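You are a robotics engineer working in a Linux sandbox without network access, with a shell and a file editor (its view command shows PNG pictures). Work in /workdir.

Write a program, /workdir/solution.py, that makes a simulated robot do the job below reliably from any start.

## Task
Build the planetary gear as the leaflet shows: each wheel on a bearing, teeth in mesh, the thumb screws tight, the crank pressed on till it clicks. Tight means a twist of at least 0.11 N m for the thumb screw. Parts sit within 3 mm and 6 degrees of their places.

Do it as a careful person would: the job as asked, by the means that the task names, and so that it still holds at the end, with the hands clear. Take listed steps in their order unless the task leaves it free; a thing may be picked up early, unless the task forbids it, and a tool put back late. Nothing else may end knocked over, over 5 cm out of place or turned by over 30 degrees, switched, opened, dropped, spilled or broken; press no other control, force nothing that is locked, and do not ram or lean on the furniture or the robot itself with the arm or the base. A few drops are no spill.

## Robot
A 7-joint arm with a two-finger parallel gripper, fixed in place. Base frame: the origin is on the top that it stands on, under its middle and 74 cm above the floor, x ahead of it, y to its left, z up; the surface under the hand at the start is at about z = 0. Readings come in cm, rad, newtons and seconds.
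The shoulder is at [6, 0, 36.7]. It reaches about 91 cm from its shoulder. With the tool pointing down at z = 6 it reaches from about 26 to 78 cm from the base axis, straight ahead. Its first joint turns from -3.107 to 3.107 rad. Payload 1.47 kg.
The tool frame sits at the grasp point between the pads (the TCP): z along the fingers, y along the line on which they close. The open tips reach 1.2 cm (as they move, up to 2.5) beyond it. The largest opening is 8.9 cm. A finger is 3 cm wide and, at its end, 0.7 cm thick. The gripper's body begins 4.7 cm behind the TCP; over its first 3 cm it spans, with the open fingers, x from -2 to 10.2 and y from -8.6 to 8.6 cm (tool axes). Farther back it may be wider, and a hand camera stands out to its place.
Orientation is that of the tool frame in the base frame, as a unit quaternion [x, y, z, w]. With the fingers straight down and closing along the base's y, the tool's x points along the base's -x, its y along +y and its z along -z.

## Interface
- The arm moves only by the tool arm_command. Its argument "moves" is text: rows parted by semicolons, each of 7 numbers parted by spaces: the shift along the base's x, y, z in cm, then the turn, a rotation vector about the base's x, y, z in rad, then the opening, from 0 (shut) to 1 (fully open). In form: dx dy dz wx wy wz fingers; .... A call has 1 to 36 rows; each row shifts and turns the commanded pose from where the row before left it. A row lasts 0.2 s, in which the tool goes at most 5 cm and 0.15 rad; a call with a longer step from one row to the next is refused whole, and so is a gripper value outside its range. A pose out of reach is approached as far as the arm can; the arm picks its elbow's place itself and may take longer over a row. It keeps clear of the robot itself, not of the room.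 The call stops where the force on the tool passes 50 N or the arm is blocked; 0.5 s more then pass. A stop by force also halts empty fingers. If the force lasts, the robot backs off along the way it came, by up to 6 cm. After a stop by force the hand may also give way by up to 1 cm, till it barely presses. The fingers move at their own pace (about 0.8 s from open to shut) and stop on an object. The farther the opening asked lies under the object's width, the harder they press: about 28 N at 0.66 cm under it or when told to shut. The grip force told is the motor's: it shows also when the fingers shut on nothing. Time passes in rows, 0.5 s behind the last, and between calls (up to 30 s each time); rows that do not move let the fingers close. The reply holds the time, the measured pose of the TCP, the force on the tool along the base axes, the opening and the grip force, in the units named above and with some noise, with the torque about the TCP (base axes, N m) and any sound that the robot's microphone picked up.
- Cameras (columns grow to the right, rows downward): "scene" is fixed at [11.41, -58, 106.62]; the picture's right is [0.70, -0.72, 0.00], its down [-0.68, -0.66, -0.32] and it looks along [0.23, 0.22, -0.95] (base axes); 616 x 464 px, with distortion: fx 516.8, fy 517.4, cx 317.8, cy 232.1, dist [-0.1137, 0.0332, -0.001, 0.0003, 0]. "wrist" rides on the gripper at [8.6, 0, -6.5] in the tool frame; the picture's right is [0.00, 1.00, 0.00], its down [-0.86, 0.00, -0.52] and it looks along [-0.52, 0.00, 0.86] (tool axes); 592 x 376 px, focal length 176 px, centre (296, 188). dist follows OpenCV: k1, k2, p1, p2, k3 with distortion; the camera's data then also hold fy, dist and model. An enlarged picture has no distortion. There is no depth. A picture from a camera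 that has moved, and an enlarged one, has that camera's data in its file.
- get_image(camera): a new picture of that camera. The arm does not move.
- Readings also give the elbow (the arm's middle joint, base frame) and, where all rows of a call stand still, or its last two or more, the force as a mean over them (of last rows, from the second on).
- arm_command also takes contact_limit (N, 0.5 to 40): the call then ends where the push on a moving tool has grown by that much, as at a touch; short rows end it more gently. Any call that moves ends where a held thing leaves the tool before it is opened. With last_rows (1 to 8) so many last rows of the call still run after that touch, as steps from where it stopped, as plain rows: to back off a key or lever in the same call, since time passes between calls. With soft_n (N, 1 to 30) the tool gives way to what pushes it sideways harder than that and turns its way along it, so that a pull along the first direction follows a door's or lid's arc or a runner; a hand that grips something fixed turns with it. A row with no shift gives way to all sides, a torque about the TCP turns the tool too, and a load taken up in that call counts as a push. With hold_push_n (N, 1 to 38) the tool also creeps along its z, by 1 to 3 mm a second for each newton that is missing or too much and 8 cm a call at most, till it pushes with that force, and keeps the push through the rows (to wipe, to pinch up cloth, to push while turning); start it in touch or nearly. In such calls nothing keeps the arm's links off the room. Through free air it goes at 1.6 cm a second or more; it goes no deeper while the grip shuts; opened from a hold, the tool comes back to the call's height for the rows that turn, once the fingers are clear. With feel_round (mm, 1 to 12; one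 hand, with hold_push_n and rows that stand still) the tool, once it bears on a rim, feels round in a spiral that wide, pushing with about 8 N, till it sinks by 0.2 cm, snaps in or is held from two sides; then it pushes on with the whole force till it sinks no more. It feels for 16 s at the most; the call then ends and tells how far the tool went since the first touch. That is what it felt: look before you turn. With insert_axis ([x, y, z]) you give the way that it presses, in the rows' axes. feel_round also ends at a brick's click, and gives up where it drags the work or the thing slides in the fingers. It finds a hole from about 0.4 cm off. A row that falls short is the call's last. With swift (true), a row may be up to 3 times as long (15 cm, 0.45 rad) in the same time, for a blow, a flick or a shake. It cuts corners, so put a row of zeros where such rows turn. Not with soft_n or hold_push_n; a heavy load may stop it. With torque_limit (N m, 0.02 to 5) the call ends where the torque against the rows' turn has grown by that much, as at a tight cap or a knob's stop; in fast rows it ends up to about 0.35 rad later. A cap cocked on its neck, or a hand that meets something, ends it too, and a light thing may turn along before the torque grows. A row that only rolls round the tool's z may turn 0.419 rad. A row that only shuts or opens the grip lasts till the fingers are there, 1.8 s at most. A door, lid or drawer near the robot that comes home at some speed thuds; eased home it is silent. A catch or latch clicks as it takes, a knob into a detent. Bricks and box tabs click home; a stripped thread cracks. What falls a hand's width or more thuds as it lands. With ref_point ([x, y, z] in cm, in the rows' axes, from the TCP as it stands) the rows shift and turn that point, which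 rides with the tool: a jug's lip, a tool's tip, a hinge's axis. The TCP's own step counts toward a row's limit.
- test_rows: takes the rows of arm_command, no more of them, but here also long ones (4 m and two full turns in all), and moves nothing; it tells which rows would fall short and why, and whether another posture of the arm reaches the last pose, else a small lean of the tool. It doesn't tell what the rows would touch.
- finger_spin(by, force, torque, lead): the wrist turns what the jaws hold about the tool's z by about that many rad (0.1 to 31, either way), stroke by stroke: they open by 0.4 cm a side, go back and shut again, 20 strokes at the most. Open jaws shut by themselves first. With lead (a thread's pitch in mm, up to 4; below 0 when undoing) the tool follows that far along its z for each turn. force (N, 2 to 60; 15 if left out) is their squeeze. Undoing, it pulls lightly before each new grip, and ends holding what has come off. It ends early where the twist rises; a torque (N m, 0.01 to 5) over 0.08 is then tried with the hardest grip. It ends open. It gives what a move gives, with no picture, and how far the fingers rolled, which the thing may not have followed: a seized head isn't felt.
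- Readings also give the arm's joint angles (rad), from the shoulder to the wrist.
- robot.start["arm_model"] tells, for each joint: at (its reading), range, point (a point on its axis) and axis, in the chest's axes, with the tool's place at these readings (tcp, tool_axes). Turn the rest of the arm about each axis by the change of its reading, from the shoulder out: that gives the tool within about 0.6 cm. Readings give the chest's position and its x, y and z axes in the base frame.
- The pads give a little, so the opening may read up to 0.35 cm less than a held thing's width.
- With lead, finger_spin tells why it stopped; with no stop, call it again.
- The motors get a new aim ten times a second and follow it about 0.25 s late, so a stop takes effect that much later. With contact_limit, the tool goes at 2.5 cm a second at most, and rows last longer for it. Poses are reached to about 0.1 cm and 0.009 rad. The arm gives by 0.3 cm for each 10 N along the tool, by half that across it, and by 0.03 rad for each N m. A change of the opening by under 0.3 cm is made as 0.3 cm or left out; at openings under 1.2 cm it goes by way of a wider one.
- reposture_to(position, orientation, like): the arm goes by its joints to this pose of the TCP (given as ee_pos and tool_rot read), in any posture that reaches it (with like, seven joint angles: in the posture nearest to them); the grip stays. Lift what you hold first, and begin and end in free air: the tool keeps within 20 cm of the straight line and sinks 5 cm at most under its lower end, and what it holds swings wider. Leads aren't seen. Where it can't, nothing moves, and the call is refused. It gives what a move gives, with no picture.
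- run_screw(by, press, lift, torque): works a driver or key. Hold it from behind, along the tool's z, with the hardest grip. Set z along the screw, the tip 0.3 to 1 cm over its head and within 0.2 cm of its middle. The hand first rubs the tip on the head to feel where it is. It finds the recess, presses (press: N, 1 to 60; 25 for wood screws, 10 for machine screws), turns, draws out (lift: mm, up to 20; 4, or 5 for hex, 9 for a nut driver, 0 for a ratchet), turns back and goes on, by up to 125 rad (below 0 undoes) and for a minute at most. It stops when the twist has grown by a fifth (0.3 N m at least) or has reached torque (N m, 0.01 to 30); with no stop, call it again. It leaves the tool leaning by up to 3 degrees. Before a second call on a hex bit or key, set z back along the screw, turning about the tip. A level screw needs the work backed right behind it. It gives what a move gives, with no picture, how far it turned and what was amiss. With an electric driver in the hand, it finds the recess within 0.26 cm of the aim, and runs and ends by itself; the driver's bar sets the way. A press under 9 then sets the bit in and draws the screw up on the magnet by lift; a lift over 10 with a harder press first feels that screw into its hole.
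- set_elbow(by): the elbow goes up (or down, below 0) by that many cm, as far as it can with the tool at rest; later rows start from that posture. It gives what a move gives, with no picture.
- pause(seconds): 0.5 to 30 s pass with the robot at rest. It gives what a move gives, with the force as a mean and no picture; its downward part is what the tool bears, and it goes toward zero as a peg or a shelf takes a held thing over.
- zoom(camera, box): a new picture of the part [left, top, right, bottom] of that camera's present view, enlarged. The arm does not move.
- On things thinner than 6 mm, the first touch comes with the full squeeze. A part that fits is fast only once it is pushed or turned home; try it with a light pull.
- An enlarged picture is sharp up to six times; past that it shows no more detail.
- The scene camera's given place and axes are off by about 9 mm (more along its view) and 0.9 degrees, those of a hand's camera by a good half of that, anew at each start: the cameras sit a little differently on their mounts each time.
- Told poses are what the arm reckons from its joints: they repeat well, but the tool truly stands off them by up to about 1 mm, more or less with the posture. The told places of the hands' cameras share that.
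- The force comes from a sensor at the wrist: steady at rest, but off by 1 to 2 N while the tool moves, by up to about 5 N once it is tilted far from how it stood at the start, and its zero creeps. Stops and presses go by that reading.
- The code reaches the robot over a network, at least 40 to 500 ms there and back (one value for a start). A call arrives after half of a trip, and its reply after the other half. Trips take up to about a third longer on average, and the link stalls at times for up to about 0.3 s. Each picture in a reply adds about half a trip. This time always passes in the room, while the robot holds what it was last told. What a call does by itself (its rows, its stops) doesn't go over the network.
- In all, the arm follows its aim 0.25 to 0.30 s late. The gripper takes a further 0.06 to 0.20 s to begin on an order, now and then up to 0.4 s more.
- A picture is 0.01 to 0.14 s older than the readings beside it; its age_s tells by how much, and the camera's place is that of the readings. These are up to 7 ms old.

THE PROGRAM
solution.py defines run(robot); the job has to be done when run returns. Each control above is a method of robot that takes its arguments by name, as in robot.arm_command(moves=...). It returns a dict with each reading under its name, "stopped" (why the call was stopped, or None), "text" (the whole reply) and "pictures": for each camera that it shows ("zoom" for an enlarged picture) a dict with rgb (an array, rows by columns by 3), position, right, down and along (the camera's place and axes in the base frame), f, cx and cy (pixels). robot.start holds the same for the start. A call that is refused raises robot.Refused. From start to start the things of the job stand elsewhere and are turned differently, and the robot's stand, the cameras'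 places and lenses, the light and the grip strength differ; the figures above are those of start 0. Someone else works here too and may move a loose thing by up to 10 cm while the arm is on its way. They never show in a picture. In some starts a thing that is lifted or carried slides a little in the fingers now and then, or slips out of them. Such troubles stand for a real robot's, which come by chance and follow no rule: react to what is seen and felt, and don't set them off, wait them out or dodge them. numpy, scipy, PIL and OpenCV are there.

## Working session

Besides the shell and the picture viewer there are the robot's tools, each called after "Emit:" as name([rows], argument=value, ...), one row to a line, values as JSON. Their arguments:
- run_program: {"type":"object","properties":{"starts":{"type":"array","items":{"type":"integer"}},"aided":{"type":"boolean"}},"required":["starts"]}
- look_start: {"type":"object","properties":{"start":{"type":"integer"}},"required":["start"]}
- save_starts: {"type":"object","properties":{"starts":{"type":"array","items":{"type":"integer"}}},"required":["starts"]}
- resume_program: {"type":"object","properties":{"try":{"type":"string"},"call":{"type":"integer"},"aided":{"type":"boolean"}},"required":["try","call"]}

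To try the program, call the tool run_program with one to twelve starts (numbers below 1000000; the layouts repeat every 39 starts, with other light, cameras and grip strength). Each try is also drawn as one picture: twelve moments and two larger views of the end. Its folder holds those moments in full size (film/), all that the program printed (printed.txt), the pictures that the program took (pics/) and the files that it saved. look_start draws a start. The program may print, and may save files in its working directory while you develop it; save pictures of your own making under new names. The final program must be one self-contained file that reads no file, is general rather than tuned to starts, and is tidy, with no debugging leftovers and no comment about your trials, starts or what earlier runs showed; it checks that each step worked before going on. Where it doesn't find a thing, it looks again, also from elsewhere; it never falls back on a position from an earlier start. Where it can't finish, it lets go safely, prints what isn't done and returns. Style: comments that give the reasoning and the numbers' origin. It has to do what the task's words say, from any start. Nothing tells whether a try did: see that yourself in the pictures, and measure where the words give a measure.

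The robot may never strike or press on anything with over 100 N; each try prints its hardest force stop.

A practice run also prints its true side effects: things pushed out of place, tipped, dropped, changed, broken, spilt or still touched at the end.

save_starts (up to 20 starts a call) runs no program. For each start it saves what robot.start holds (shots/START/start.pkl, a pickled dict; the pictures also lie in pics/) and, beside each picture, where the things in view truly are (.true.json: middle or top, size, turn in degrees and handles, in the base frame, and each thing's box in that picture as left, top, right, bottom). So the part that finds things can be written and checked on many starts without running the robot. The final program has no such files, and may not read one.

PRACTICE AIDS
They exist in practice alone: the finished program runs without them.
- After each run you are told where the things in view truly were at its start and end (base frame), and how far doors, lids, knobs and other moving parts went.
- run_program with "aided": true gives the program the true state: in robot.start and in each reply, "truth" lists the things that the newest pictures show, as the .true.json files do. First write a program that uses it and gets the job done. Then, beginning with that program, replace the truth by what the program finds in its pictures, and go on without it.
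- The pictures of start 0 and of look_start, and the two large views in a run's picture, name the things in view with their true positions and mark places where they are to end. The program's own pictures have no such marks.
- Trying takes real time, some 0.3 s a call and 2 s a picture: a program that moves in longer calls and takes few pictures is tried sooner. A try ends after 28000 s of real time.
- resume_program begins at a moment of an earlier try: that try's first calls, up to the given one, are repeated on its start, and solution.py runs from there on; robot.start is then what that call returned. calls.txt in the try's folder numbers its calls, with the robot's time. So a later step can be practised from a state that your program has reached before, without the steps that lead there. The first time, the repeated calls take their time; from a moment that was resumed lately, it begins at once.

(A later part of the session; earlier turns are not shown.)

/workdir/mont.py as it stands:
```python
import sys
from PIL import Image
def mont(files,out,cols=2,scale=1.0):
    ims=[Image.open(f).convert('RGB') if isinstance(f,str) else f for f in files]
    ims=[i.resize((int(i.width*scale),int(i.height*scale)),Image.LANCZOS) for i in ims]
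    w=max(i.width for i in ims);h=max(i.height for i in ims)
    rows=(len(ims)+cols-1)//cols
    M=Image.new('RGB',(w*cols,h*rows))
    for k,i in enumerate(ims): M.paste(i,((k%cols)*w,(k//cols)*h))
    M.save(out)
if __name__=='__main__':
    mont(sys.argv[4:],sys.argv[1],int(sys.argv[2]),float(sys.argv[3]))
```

```bash
cd /workdir; cat src/50_map.py src/55_grasps.py; cat dev/hooks.py dev/a1.py dev/d2.py
```

```text
# ---------------------------------------------------------------- what stands in the way

POST = cylinder(5, 0, 90, (-10, 15))
COLUMN = cylinder(7.5, 0, 42, (6, 0))
LEAFLET_SLOPE, LEAFLET_TOP = 1.25, 25.0        # they lean back by about 45 degrees


class Heights:
    """The top of whatever stands on each square millimetre of the table.

    The hand comes from above, so a pose that is clear of this map can be reached and left
    straight up."""

    BOX, CELL = (-85, 60, -50, 60), 0.1
    AROUND = np.vstack([polar(1, angles(8)), np.zeros((1, 3))])

    def __init__(self, kit, leaflet_foot):
        """leaflet_foot(x) is the y in the kit frame at which the leaflets meet the table."""
        self.kit, self.to_kit = kit, inv(kit)
        self.costs = {}   # of tool poses already weighed against this map
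        x, y = (np.arange(a, b, self.CELL) for a, b in (self.BOX[:2], self.BOX[2:]))
        ramp = (y[:, None] - leaflet_foot(x)[None, :]) * LEAFLET_SLOPE
        self.grid = np.clip(ramp, 0, LEAFLET_TOP).astype(np.float32)
        self.add(np.eye(4), [box_points(*STAND, 50), POST, COLUMN])
        self.add(kit, [block(MAT, 0, MAT_TOP), block(RACK, 0, 1.15)]
                 + [cylinder(RACK_BOSS, 0, RACK_TOP, at) for at in RACK_SOCKETS]
                 + PEGS)

    def cells(self, points):
        return (apply(self.to_kit, points)[..., :2] - self.BOX[::2]) / self.CELL

    def add(self, T, pieces):
        for piece in pieces:
            points = apply(T, piece)
            hull = cv2.convexHull(np.round(self.cells(points)).astype(np.int32))
            x0, y0 = np.maximum(hull.min((0, 1)), 0)
            x1, y1 = hull.max((0, 1)) + 1
            window = self.grid[y0:max(y1, 0), x0:max(x1, 0)]
            if window.size:
                layer = np.zeros_like(window)
                cv2.fillConvexPoly(layer, hull - (x0, y0), float((points[:, 2] - self.kit[2, 3]).max()))
                np.maximum(window, layer, out=window)

    def clear(self, point, radius):
        cv2.circle(self.grid, tuple(int(round(v)) for v in self.cells(point)), int(radius / self.CELL), 0, -1)

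    def copy(self):
        other = object.__new__(Heights)
        other.__dict__.update(self.__dict__, grid=self.grid.copy(), costs={})
        return other

    def gap(self, points, margin):
        """How far the points are above everything within `margin` sideways of them."""
        cells = np.round(self.cells(points[:, None] + margin * self.AROUND)).astype(int)
        x, y = (np.clip(cells[..., i], 0, self.grid.shape[1 - i] - 1) for i in (0, 1))
        return (points[:, 2] - self.kit[2, 3] - self.grid[y, x].max(1)).min()

    def room(self, T, openings):
        """The widest of a few sideways margins that the fingers have at T; 0 if they have none."""
        fingers, body = (apply(T, np.vstack(p)) for p in zip(*(hand_points(round(o, 1)) for o in openings)))
        for margin in (1.0, 0.5, 0.25, 0.12):
            if self.gap(fingers, margin) > -0.02 and self.gap(body, 0.6 + margin) > 0.6 + margin:
                return margin
        return 0.0

    def lets_pass(self, T, points):
        return self.gap(apply(T, points), 1.2) > 1.2

    def free_spots(self, radius):
        """Places on the mat with nothing but bare mat within the radius, and how much more."""
        bare = cv2.distanceTransform((abs(self.grid - MAT_TOP) < 0.01).astype(np.uint8), cv2.DIST_L2, 5) * self.CELL
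        spots = apply(self.kit, plane_grid(MAT, MAT_TOP, 2.0).reshape(-1, 3))
        x, y = np.round(self.cells(spots)).astype(int).T
        return spots[bare[y, x] > radius], bare[y, x][bare[y, x] > radius] - radius


# ---------------------------------------------------------------- grasps

# pose: of the tool, in the part's frame; up: the way in, likewise; fitting: the part can be put
# in its place with this grasp.
Grasp = collections.namedtuple("Grasp", "pose width up cost fitting")

# For a standing part: where the finger tips go, the heading of the closing axis, the width and
# a cost. Wheels are taken between two teeth, so that each pad bears on two and squares them;
# the ring by its wall, with the inner pad on the teeth 15 degrees to either side.
STANDING = {
    "bearing": [((0, 0, 0.1), a, 2.2, 0) for a in angles(24)],
    "planet": [((0, 0, z), a + PI / 12, 4.06, 2 * z - 0.3) for a in angles(12) for z in (0.15, 0.55)],
    "sun": [((0, 0, 3.0), a, 2.0, 0) for a in angles(24)],
    "ring": [(polar(5.74, a, z), a + flip, 1.62, z - 0.45) for a in angles(18) + PI / 36
             for flip in (0, PI) for z in (0.45, 0.85)],
    "spacer": [((0, 0, z), a, 1.3, 2 * z - 1.9) for a in angles(24) for z in (0.95, 1.35)],
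    "carrier": [(polar(r, a, 0.1), a + side, 2.0, 2 * (r - 3.3)) for a in angles(3)
                for side in (PI / 2, -PI / 2) for r in (3.3, 3.9)],
    "screw": [((0, 0, 1.7), a, 1.9, 0) for a in angles(24)],
    "crank": [((0, 0, 0.12), side, 2.55, 0) for side in (PI / 2, -PI / 2)],
}
# For a lying part: points on the axis of its round stretch, and its width there.
ON_ITS_SIDE = {
    "bearing": ([(0, 0, 0.35)], 2.2),
    "planet": ([(0, 0, 0.7), (0, 0, 1.4)], 4.06),
    "sun": ([(0, 0, 3.4), (0, 0, 4.4)], 2.0),
    "spacer": ([(0, 0, z) for z in (1.1, 1.5, 0.7, 1.85, 0.35)], 1.3),
    "screw": ([(0, 0, z) for z in (2.0, 2.35, 1.65)], 1.9),
    "crank": ([(4.95, 0, z) for z in (3.0, 3.5)], 1.52),
}
# Where that will not do, it is moved first, taken by its ends: points between them, the width,
# and how far past those points the tips may go. A screw's tip would slip off the pad's edge.
BY_ITS_ENDS = {
    "bearing": ([(0, 0, 0.35)], 0.7, (0.45, 0.1)),
    "planet": ([(0, 0, 0.7)], 1.4, (0.45, 0.1)),
    "spacer": ([(0, 0, 1.1)], 2.21, (0.45, 0.1)),
    "screw": ([(0, 0, 1.26)], 2.52, (0.6, 0.4)),
    "crank": ([(x, 0, 0.635) for x in (2.4, 1.2, 0)], 1.27, (0.45, 0.1)),
}


def pinch(low, up, closing, width, lean, slide=0.0):
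    """The tool leaning about its closing axis, with the lowest of its pads at `low`."""
    along = apply(turn(lean * closing), -up)
    R = np.eye(4)
    R[:3, :3] = np.stack([np.cross(closing, along), closing, along], 1)
    corner = PAD_HALF - PAD_CORNER
    x = -np.sign(R[:3, 0] @ up) * corner * min(1, abs(lean) / 0.35) + slide
    rise = PAD_CORNER + (corner - abs(x)) * abs(np.sin(lean))
    return shift(low + rise * up) @ R @ shift(-x, 0, PAD_CORNER - tip_reach(width))


@functools.lru_cache(maxsize=None)
def faces_of(kind):
    return [ConvexHull(piece).equations for piece in SOLIDS[kind]]


def fouls(kind, grasp):
    """Whether the hand, a little open, would be in the part itself at the grasp or just above it."""
    points = apply(grasp.pose, np.vstack(hand_points(round(grasp.width + 0.6, 1))))
    points = points[norm(points, axis=1) < 8]
    points = np.vstack([points, points + 0.7 * grasp.up])
    return any(((points @ faces[:, :3].T + faces[:, 3]).max(1, initial=-1) < 0).any() for faces in faces_of(kind))


def grasps_of(thing):
    """The plain ways to take a part as it lies, the plainest first."""
    up = thing.pose[2, :3]
    if abs(up[2]) > 0.7:
        return standing_grasps(thing.kind, np.sign(up[2]))
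    return lying_grasps(thing.kind, round(heading(up), 3)) if thing.kind in ON_ITS_SIDE else []


def usable(kind, grasps):
    return sorted((grasp for grasp in grasps if not fouls(kind, grasp)), key=lambda grasp: grasp.cost)


@functools.lru_cache(maxsize=None)
def standing_grasps(kind, way_up):
    up, top, found = way_up * Z, np.vstack(SHAPES[kind])[:, 2].max(), []
    for low, angle, width, cost in STANDING[kind]:
        low = np.array(low) if way_up > 0 else np.r_[low[:2], top - 0.12]
        leans = [(0, 0.8), (0.2, 0), (0.35, 0), (0.55, 0), (0.8, 0), (0.8, 0.7)]
        for lean, slide in [(0, 0), *leans, *-np.array(leans)]:
            found.append(Grasp(pinch(low, up, polar(1, angle), width, lean, slide), width, up,
                               cost + 3 * abs(lean) + abs(slide), lean == 0 and way_up > 0))
    return usable(kind, found)


@functools.lru_cache(maxsize=None)
def edge_grasps(kind, way_up):
    """For a standing part that is hemmed in: high up on it, with no more than an edge of the pads."""
    up, top, found = way_up * Z, np.vstack(SHAPES[kind])[:, 2].max(), []
    leans = [(0, 0.6), (0, 1.2), (0.15, -0.6), (0.35, 0.2), (0.6, 0), (0.9, 0)]
    turns = (0, PI / 24) if kind in ("bearing", "spacer", "screw") else (0,)
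    for (low, angle, width, cost), more in itertools.product(STANDING[kind], turns):
        low = np.array(low) + 0.22 * Z if way_up > 0 else np.r_[low[:2], top - 0.35]
        for lean, slide in [(0, 0), *leans, *-np.array(leans)]:
            found.append(Grasp(pinch(low, up, polar(1, angle + more), width, lean, slide), width, up,
                               cost + abs(lean) + abs(slide), False))
    return usable(kind, found)


@functools.lru_cache(maxsize=None)
def lying_grasps(kind, roll_angle):
    up, (points, width), found = polar(1, roll_angle), ON_ITS_SIDE[kind], []
    for (order, point), side, lean, spare in itertools.product(
            enumerate(points), (1, -1), rad([0, 15, -15, 30, -30, 38, -38, 45, -45, 52, -52, 60, -60]), (0.14, 0.35)):
        pose = pinch(np.array(point) - min(width / 2 - spare, 1.0) * up, up, side * np.cross(Z, up), width, lean)
        # A screw cannot stand, so it goes straight to its pin: taken aslant over its head, with the
        # camera seeing it from the side.
        fitting = kind == "screw" and pose[2, 2] < -0.7 and pose[:3, 0] @ up > 0 and point[2] > 1.9
        found.append(Grasp(pose, width, up, 0.2 * order + abs(abs(lean) - 0.85 * fitting) + 0.5 * fitting + 4 * spare, fitting))
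    return usable(kind, found)


def awkward_grasps(thing):
    """For a part that lies beside the mat's edge or at the end of the arm's reach: the tips go
    barely past its widest, and the hand may lean round its axis or be a little askew to it."""
    kind, vertical, found = thing.kind, thing.pose[2, :3], []
    if abs(vertical[2]) > 0.7:
        return edge_grasps(kind, np.sign(vertical[2]))
    if kind not in ON_ITS_SIDE:
        return []
    points, width = ON_ITS_SIDE[kind]
    leans = [(0, 0.5), (0, 1.0), (0.22, 0), (0.22, 0.9), (0.45, 0), (0.45, 0.5), (0.7, 0)]
    for side, roll, askew, (lean, slide), depth in itertools.product(
            (1, -1), (0, 0.2, -0.2, 0.4, -0.4), (0, 0.3, -0.3), [(0, 0), *leans, *-np.array(leans)], (0.3, 0.1)):
        up = polar(1, heading(vertical) + roll)
        closing, span = apply(turn(askew * up), side * np.cross(Z, up)), width + 0.6 * abs(askew)
        cost = 1.2 + abs(roll) + 4 * abs(askew) + 0.6 * abs(lean) + 0.3 * abs(slide) - 4 * depth
        found.append(Grasp(pinch(points[0] - depth * up, up, closing, span, lean, slide), span, up, cost, False))
    up, (ends, length, depths) = polar(1, heading(vertical)), BY_ITS_ENDS.get(kind, ([], 0, []))
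    for point, side, lean, depth in itertools.product(ends, (1, -1), (0, 0.3, -0.3, 0.55, -0.55), depths):
        if abs(vertical[2]) < 0.2:
            found.append(Grasp(pinch(point - depth * up, up, side * Z, length, lean), length, up,
                               1 + abs(lean) - 2 * depth + (kind == "screw"), False))
    return usable(kind, found)


def resting(kind, up, spot, yaw):
    """The pose of a part that lies on a spot with its own direction `up` upwards."""
    if kind == "sun" and abs(up[2]) < 0.7:   # its shaft sinks till the end of it bears
        up = polar(np.sin(SUN_LEAN), heading(up), np.cos(SUN_LEAN))
    R = turn(yaw * Z) @ (DOWN if up[2] < -0.99 else turn(swing(up, Z)))
    points = Thing(kind, R).points
    middle = (points.min(0) + points.max(0)) / 2
    return shift(spot - np.r_[middle[:2], points[:, 2].min()]) @ R


# ---- development only
import pickle, time, sys, os, traceback
from PIL import Image
np.set_printoptions(suppress=True,precision=2,linewidth=200)
USUAL={'stopped','text','t','ee_pos','tool_rot','contact_force','mean force','wrist_torque','opening','gripper_force','joint angles','elbow',"joints allow a turn about the tool's z of",'chest position','chest axes','pictures','truth'}
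CAP=[1e9]
class Timeout(Exception): pass
class Spy:
    def __init__(s,robot): s._r=robot; s.start=robot.start; s.Refused=robot.Refused; s.n=0; s.truth=robot.start.get('truth'); s.log=open('log.txt','w'); s.t=0
    def __getattr__(s,k):
        f=getattr(s._r,k)
        def g(**a):
            if s.t>CAP[0]: CAP[0]=1e9; raise Timeout()
            s.n+=1; r=f(**a)
            if r.get('truth'): s.truth=r['truth']
            if 'ee_pos' in r:
                s.t=r['t']; m=a.get('moves',''); extra={i:j for i,j in r.items() if i not in USUAL and not i.startswith('stopped')}
                tail=r['text'].split(']]')[-1].strip().replace('\n',' | ').replace('the force on the tool changed by as much as was asked','touch').split('; the commanded')[0]
                s.log.write(f"{s.n} {k[:7]} {m.count(';')+1} {dict((i,j) for i,j in a.items() if i not in('moves','like','position','orientation')) or ''} t{r['t']} {r['ee_pos']} F{r['contact_force']} T{r['wrist_torque']} o{r['opening']} g{r['gripper_force']} q{np.round(r['joint angles'],1).tolist()} {tail} {extra or ''}\n".replace(', ',' '))
            else: s.log.write(f"{s.n} {k}\n")
            s.log.flush(); return r
        return g
SPY=None; W=None; LAST=[None]
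def six(T): return np.r_[T[:3,3],rotvec(T)]
def say(*a):
    SPY.log.write('# '+' '.join(str(np.round(x,2)) if isinstance(x,(float,np.ndarray)) else str(x) for x in a)+'\n'); SPY.log.flush()
def draw(name,view,pts):
    im=cv2.resize(view.picture['rgb'],None,fx=2,fy=2,interpolation=cv2.INTER_CUBIC)
    for u in np.clip(view.project(pts),-9,5e3)*2-.5: cv2.circle(im,(int(round(u[0])),int(round(u[1]))),1,(255,0,255),-1)
    Image.fromarray(im).save(name+'.jpg',quality=88)
def curve(kind,view,pose): return apply(pose,(seal_curves(view,pose) if kind=='bearing' else outline(view,pose,SHAPES[kind],0,spacing=8))[0])
def note(what,*a):
    if SPY is None: return
    n=SPY.n
    if what=='examine':
        say(what,n,a[0],float(a[1]),'merit',float(a[3].merit),(inv(W.kit)@(a[3].pose if a[2] is None else a[2]))[:3,3],*(() if a[2] is None else ('tilt',np.degrees(slant(a[2])))))
        if all(a[4]): dump(f'ex{n}',dict(kind=a[0],thing=tdump(a[3]),views=[vdump(v) for v in a[4]],pose=a[2],kit=W.kit,base=W.base,built=[tdump(t) for t in W.built]))
        if a[2] is not None: draw(f'ex{n}',a[4][0],curve(a[0],a[4][0],a[2]))
    elif what=='fit':
        kind,g,pose,old,pivot,view=a; say('fit',n,kind,float(g),six(inv(pivot)@pose@inv(old)@pivot))
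        dump(f'fit{n}',dict(kind=kind,pose=pose,old=old,pivot=pivot,view=vdump(view),tool=W.arm.pose,opening=W.arm.opening,kit=W.kit)); draw(f'fit{n}',view,curve(kind,view,pose))
    elif what=='locate':
        say(what,n,a[0][:3],round(a[0][3],3),float(a[1])); view=a[2]; T=level(W.base,a[0])
        dump(f'loc{n}',dict(view=vdump(view),kit=W.base,x=a[0],tool=W.arm.pose,opening=W.arm.opening,held=tdump(W.held),built=[tdump(t) for t in W.built[1:]]))
        draw(f'loc{n}',view,apply(T,np.vstack([c[2](view,T)[0] for c in a[3]])))
    elif what=='head':
        say(what,n,float(a[0]),(inv(W.base)@a[1])[:3,3]-(inv(W.base)@a[2])[:3,3]*[1,1,0]); dump(f'head{n}',dict(view=vdump(a[3]),pose=a[1],old=a[2],tool=W.arm.pose,opening=W.arm.opening)); draw(f'head{n}',a[3],apply(a[1],head_curves(a[3],a[1])[0]))
    elif what=='teeth': say(what,n,a[0],a[1]); dump(f'teeth{n}',dict(view=vdump(a[2]),base=W.base)); Image.fromarray(a[2].picture['rgb']).save(f'teeth{n}.png')
    elif what=='gear': a[0] and dump(f'gear{n}',dict(views=[vdump(v) for v in a[0]],base=W.base,built=[tdump(t) for t in W.built]))
    elif what=='picked': say(what,a[0],a[1],six(a[2]@inv(a[3])))
    elif what=='plan': say(what,a[0],a[1],a[2] and ('cost',round(float(a[2].grasp.cost),2),'open',round(a[2].opening,2),'z.up',round(float(a[2].grasp.pose[:3,2]@a[2].grasp.up),2),'cam',round(float(a[2].grasp.pose[:3,0]@a[2].grasp.up),2)))
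    elif what=='survey': say(what,len(a[0]),[(t.kind[:3],*np.round(apply(inv(W.kit),t.middle)[:2]).astype(int).tolist(),round(float(t.merit),1)) for t in a[1] if t.merit>.25])
    elif what=='built': say('BUILT',a[0].kind,'t',SPY.t,'base',(inv(W.kit)@W.base)[:3,3],round(heading((inv(W.kit)@W.base)[:3,0]),3))
    else: say(what,*a)
def dump(name,obj): pickle.dump(obj,open(name+'.pkl','wb'))
def vdump(v): return dict(picture=v.picture,mount=np.r_[(inv(v.told)@v.camera)[:3,3],rotvec(inv(v.told)@v.camera)],gains=v.gains)
def tdump(t): return None if t is None else dict(t.__dict__)
def tload(d):
    if d is None: return None
    t=object.__new__(Thing); t.__dict__.update(d); return t
def save(w,name):
    a=w.arm; say('CHECKPOINT',name,'call',SPY.n)
    dump('cp_'+name,dict(n=SPY.n,start={k:v for k,v in SPY.start.items()},arm=dict(reply=a.reply,asked=a.asked,bias=a.bias,mount=a.mount,gains=a.gains),kit=w.kit,base=w.base,things=[tdump(t) for t in w.things],built=[tdump(t) for t in w.built],held=tdump(w.held),
       grasp=w.grasp and tuple(w.grasp),rest=dict(scene=w.scene,refuted=w.refuted)))
def begin(robot,cls,path=None):
    global SPY,W
    SPY=Spy(robot)
    if path is None:
        W=cls(SPY); return W
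    d=pickle.load(open(path,'rb')); SPY.start=d['start']; SPY.n=d['n']; W=w=cls(SPY); w.arm.__dict__.update(d['arm']); w.set_kit(d['kit'])
    w.things=[tload(t) for t in d['things']]; w.built=[tload(t) for t in d['built']] or w.built; w.base=d.get('base',w.kit); w.held=tload(d['held']); w.__dict__.update(d['rest']); w.maps=Survey(w.kit)
    w.grasp=d.get('grasp') and Grasp(*d['grasp'])
    w.arm.rest(); return w
def shot(w,name,centre,r):
    v=w.arm.look(np.array(centre)+np.vstack([polar(r,angles(8)),[r*Z*.5,-r*Z*.5]])); Image.fromarray(v.picture['rgb']).save(name+'.png'); dump(name,vdump(v)); return v
def which():
    return int(os.getcwd().rsplit('start',1)[1]) if 'start' in os.getcwd() else -1
class Dev(Builder):
    def planets_heading(s):
        return Builder.planets_heading(s) if any(p.kind=='planet' for p in s.built) else 0.
    def do(s,step):
        i=[x is step for x in STEPS].index(True); save(s,str(i)); Builder.do(s,step)
        if i in(3,7,8,12,15,16): shot(s,f'after{i}',apply(s.base,(0,0,5)),7)
        print(i,round(SPY.t),end='; ')
def run(robot):
    w=begin(robot,Dev); n=which(); print('start',n); CAP[0]=CAPS
    try:
        w.find_kit(); w.survey(TILES)
        for i in SUBSETS.get(n,range(17)): w.do(STEPS[i])
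        print('DONE')
        if n not in SUBSETS:
            v=w.picture_of(apply(w.base,polar(7.5,angles(12),4.0)),22); Image.fromarray(v.picture['rgb']).save('final.png')
    except Exception as e:
        print('END',repr(e),traceback.format_exc()[-700:] if not isinstance(e,(Trouble,Timeout)) else '')
    CAP[0]=1e9; w.withdraw()
CAPS=3000
SUBSETS={}
IGNORE=[]
_things,_glints=Survey.things,Survey.glints
def keep(L): return [t for t in L if not any(k==t.kind and norm((t.middle-p)[:2])<2.5 for k,p in IGNORE)]
def mute(L):
    K=keep(L)
    for t in L:
        if t not in K: t.merit=0.01
    return L
Survey.things=lambda s:mute(_things(s)); Survey.glints=lambda s,k,n:keep(_glints(s,k,n))
class Dev(Builder):
    tries=0
    def planets_heading(s):
        return Builder.planets_heading(s) if any(p.kind=='planet' for p in s.built) else 0.
    def tighten(s,screw):
        s.arm.lift(max(0.5, s.base[2, 3] + 15 - s.arm.position[2]))
    def recover(s):
        s.tries+=1
        if s.tries>4: raise Hopeless('gave up')
        Builder.recover(s)
    def only_new(s,kind):
        IGNORE[:]=[(kind,t.middle) for t in s.things if t.kind==kind and t.merit>.5]
        for t in s.things:
            if t.kind==kind: t.merit=0.01
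    def drop(s,i,at,gentle=False,R=np.eye(4),name=''):
        step=STEPS[i]; kind=step.kind; IGNORE[:]=[]
        for t in s.things:
            if t.merit==0.01: t.merit=1.
        goals=[s.base@shift(at)@turn(a*Z)@R for a in angles(24)]
        for _ in range(3):
            try: s.fetch(kind,goals); s.carry(goals,0.3 if gentle else 0); break
            except Trouble as e: say('TROUBLE before drop',e); Builder.recover(s)
        arm=s.arm
        if gentle: arm.probe(shift(0,0,-.6)@arm.pose,2,.2)
        arm.grip(s.grasp.width+.8); s.held=None; arm.lift(4); s.scene=arm.position; arm.grip(FULL_OPENING)
        v=s.picture_of(apply(s.kit,polar(9,angles(8),3)+np.array(at)*[1,1,0]),20)
        if v: Image.fromarray(v.picture['rgb']).save(f'drop{i}{name}.jpg',quality=90)
        tr=[apply(inv(s.kit),t['centre']) for t in SPY.truth or [] if kind in t['name']]
        tr=[p for p in tr if all(norm((p-b.middle)[:2])>.5 or b.kind!=kind for b in s.built)]
        p=min(tr,key=lambda p:norm((p-at)[:2]),default=None)
        say('DROP',i,kind,at,'now',p); print(f'[{i} {kind} fell to {None if p is None else np.round(p,1)}]',end=' ')
        s.only_new(kind); s.survey_round(s.scene,11)
    def step(s,i):
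        s.tries=0; save(s,str(i))
        try: s.do(STEPS[i]); print(i,'ok',round(SPY.t),end='; ')
        except Trouble as e: print(i,'FAILED',e,round(SPY.t)); say('FAILED',i,e); s.withdraw()
def behind(w):
    IGNORE[:]=[('spacer',t.middle) for t in w.things if t.kind=='spacer' and apply(inv(w.kit),t.middle)[1]<12.5]; mute(w.things)
    w.step(1); w.step(9)
def between_pins(w):
    w.step(0); w.drop(1,(-1.4,-1.9,7.0)); w.step(1); w.drop(2,(1.5,1.4,7.0)); w.step(2)
def on_tip(w):
    w.drop(13,(11,2,.8),True); w.step(13); w.drop(14,(-5.5,5.5,2.8),True); w.step(14); w.drop(15,(-8.6,-3,3.0)); w.step(15)
def flip(w):
    global planet_way_up
    true=planet_way_up
    planet_way_up=lambda views,T:true(views,T)@about((0,0,.7),PI*X)
    th=w.find('planet'); IGNORE[:]=[('planet',t.middle) for t in w.things if t.kind=='planet' and t is not th]; mute(w.things)
    seats=[w.base@x for x in w.seats(STEPS[4])]
    for k in range(3):
        if not w.move_part(th,seats): print('no way'); break
        th=w.find('planet'); print('tilt',round(np.degrees(slant(th.pose))),end='; ')
        if th.pose[2,2]>.9: break
    planet_way_up=true; w.step(1); w.step(4)
def by_plate(w):
    w.step(1); w.drop(9,(-8.25,.6,2.2)); w.step(9); w.step(2); w.drop(10,(1,8.3,2.2)); w.step(10)
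def over_gear(w):
    R=np.random.default_rng(which())
    for i in (13,14,15):
        w.drop(i,polar(R.uniform(2.5,6.3),R.uniform(0,6.3),10.5),R=turn(polar(R.uniform(0,.7),R.uniform(0,6.3)))); w.step(i)
SCENES={19:behind,47:behind,18:between_pins,17:between_pins,0:on_tip,2:on_tip,15:flip,6:by_plate}
def run(robot):
    n=which(); CAP[0]=3200
    w=begin(robot,Dev,None if n in SCENES else f'/workdir/runs/020_start{n}/cp_13.pkl')
    try:
        if n in SCENES: w.find_kit(); w.survey(TILES); SCENES[n](w)
        else: over_gear(w)
    except Exception as e:
        print('END',repr(e),traceback.format_exc()[-700:] if not isinstance(e,(Trouble,Timeout)) else '')
    CAP[0]=1e9; w.withdraw()
```

```bash
cd /workdir; grep -n -i "force on\|cut short\|passed" runs/023_start5/log.txt | cut -c1-330 | head -20; cat dev/lg.sh; cat dev/cp.py dev/off.py
```

```text
1319:1541 arm_com 36  t2507.4 [56.2 -6.21 27.0] F[-0.8 -0.4 -2.1] T[0.08 -0.08 0.03] o8.87 g0.1 q[-0.3 0.3 0.1 1.9 0.1 1.1 -1.9] stops so far: 1 the hardest at 61 N | stopped in row 18: the force on the tool passed its limit at 61 N (the readings are from after the stop) {'stops so far': '1 the hardest at 61 N'}
1320:# TROUBLE the way was cut short: stopped in row 18: the force on the tool passed its limit at 61 N (the readings are from after the stop); the commanded pose is now the measured one
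1567:1743 arm_com 36  t2849.9 [55.41 -5.18 26.78] F[-0.9 -1.2 -3.5] T[0.17 -0.1 0.0] o8.87 g0.0 q[-0.3 0.2 0.1 1.9 0.1 1.1 -1.9] stops so far: 2 the hardest at 71 N | stopped in row 19: the force on the tool passed its limit at 71 N (the readings are from after the stop) {'stops so far': '2 the hardest at 71 N'}
1568:# TROUBLE the way was cut short: stopped in row 19: the force on the tool passed its limit at 71 N (the readings are from after the stop); the commanded pose is now the measured one
#!/bin/bash
# lg.sh run_start from to  : notes between two call numbers;  add "all" for the calls too
awk -v a=$2 -v b=$3 -v all=$4 '/^[0-9]/{n=$1; if(all&&n>=a&&n<=b)print; next} n>=a&&n<=b&&!/EXTRA \{.stopped/' /workdir/runs/$1/log.txt | sed "s/{'stopped in row.*//; s/  */ /g; s/\[ /[/g; s/ \]/]/g; s/-0\. /0 /g; s/0\. /0 /g; s/arm_com //; s/'contact_limit': /lim/" | cut -c1-${W:-150}
import sys; sys.path.insert(0,'/workdir/dev')
from off import *
def tload(d):
    if d is None: return None
    t=object.__new__(Thing); t.__dict__.update(d); return t
def load(path,cls=Builder):
    d=pickle.load(open(path,'rb'))
    class R: start=d['start']
    w=cls(R); w.arm.__dict__.update(d['arm']); w.set_kit(d['kit']); w.things=[tload(t) for t in d['things']]; w.built=[tload(t) for t in d['built']]; w.base=d['base']; w.held=tload(d['held'])
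    return w
import sys, json, pickle, glob, time
sys.path.insert(0,'/workdir')
from sol import *
from PIL import Image
from mont import mont
np.set_printoptions(suppress=True,precision=3,linewidth=170)
def loadpic(path):
    d=json.load(open(path+'.json')); d['rgb']=np.array(Image.open(path+'.png').convert('RGB')); return d
def vload(d): return View(d['picture'],d['mount'],d['gains'])
def overlay(view,pts,s=2,col=(255,0,255),im=None):
    if im is None: im=cv2.resize(view.picture['rgb'],None,fx=s,fy=s,interpolation=cv2.INTER_CUBIC)
    for u in view.project(pts)*s-0.5: cv2.circle(im,(int(round(u[0])),int(round(u[1]))),1,col,-1)
    return im
def truth0(s): return json.load(open(f'/workdir/shots/{s}/pics/000_scene.true.json'))['things']
def kit0(s):
    b=[t for t in truth0(s) if t['name']=='skate bearing']; yaw=rad(b[0]['yaw'])
    c=np.mean([t['centre'] for t in b],0); c[2]=0
    return shift(c)@turn(yaw*Z)@shift(19.25,15,0)
class Dummy:
    def __init__(s,n): s.start=pickle.load(open(f'/workdir/shots/{n}/start.pkl','rb'))
STARTS=[0,2,3,4,6,8,10,12,16,17]
def data(s): return pickle.load(open(f'/workdir/runs/006_start{s}/data.pkl','rb'))
KIND={'skate bearing':'bearing','planet gear':'planet','sun gear':'sun','ring gear':'ring','brass spacer':'spacer','carrier bridge':'carrier','thumb screw':'screw','crank':'crank','hand crank':'crank'}
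```

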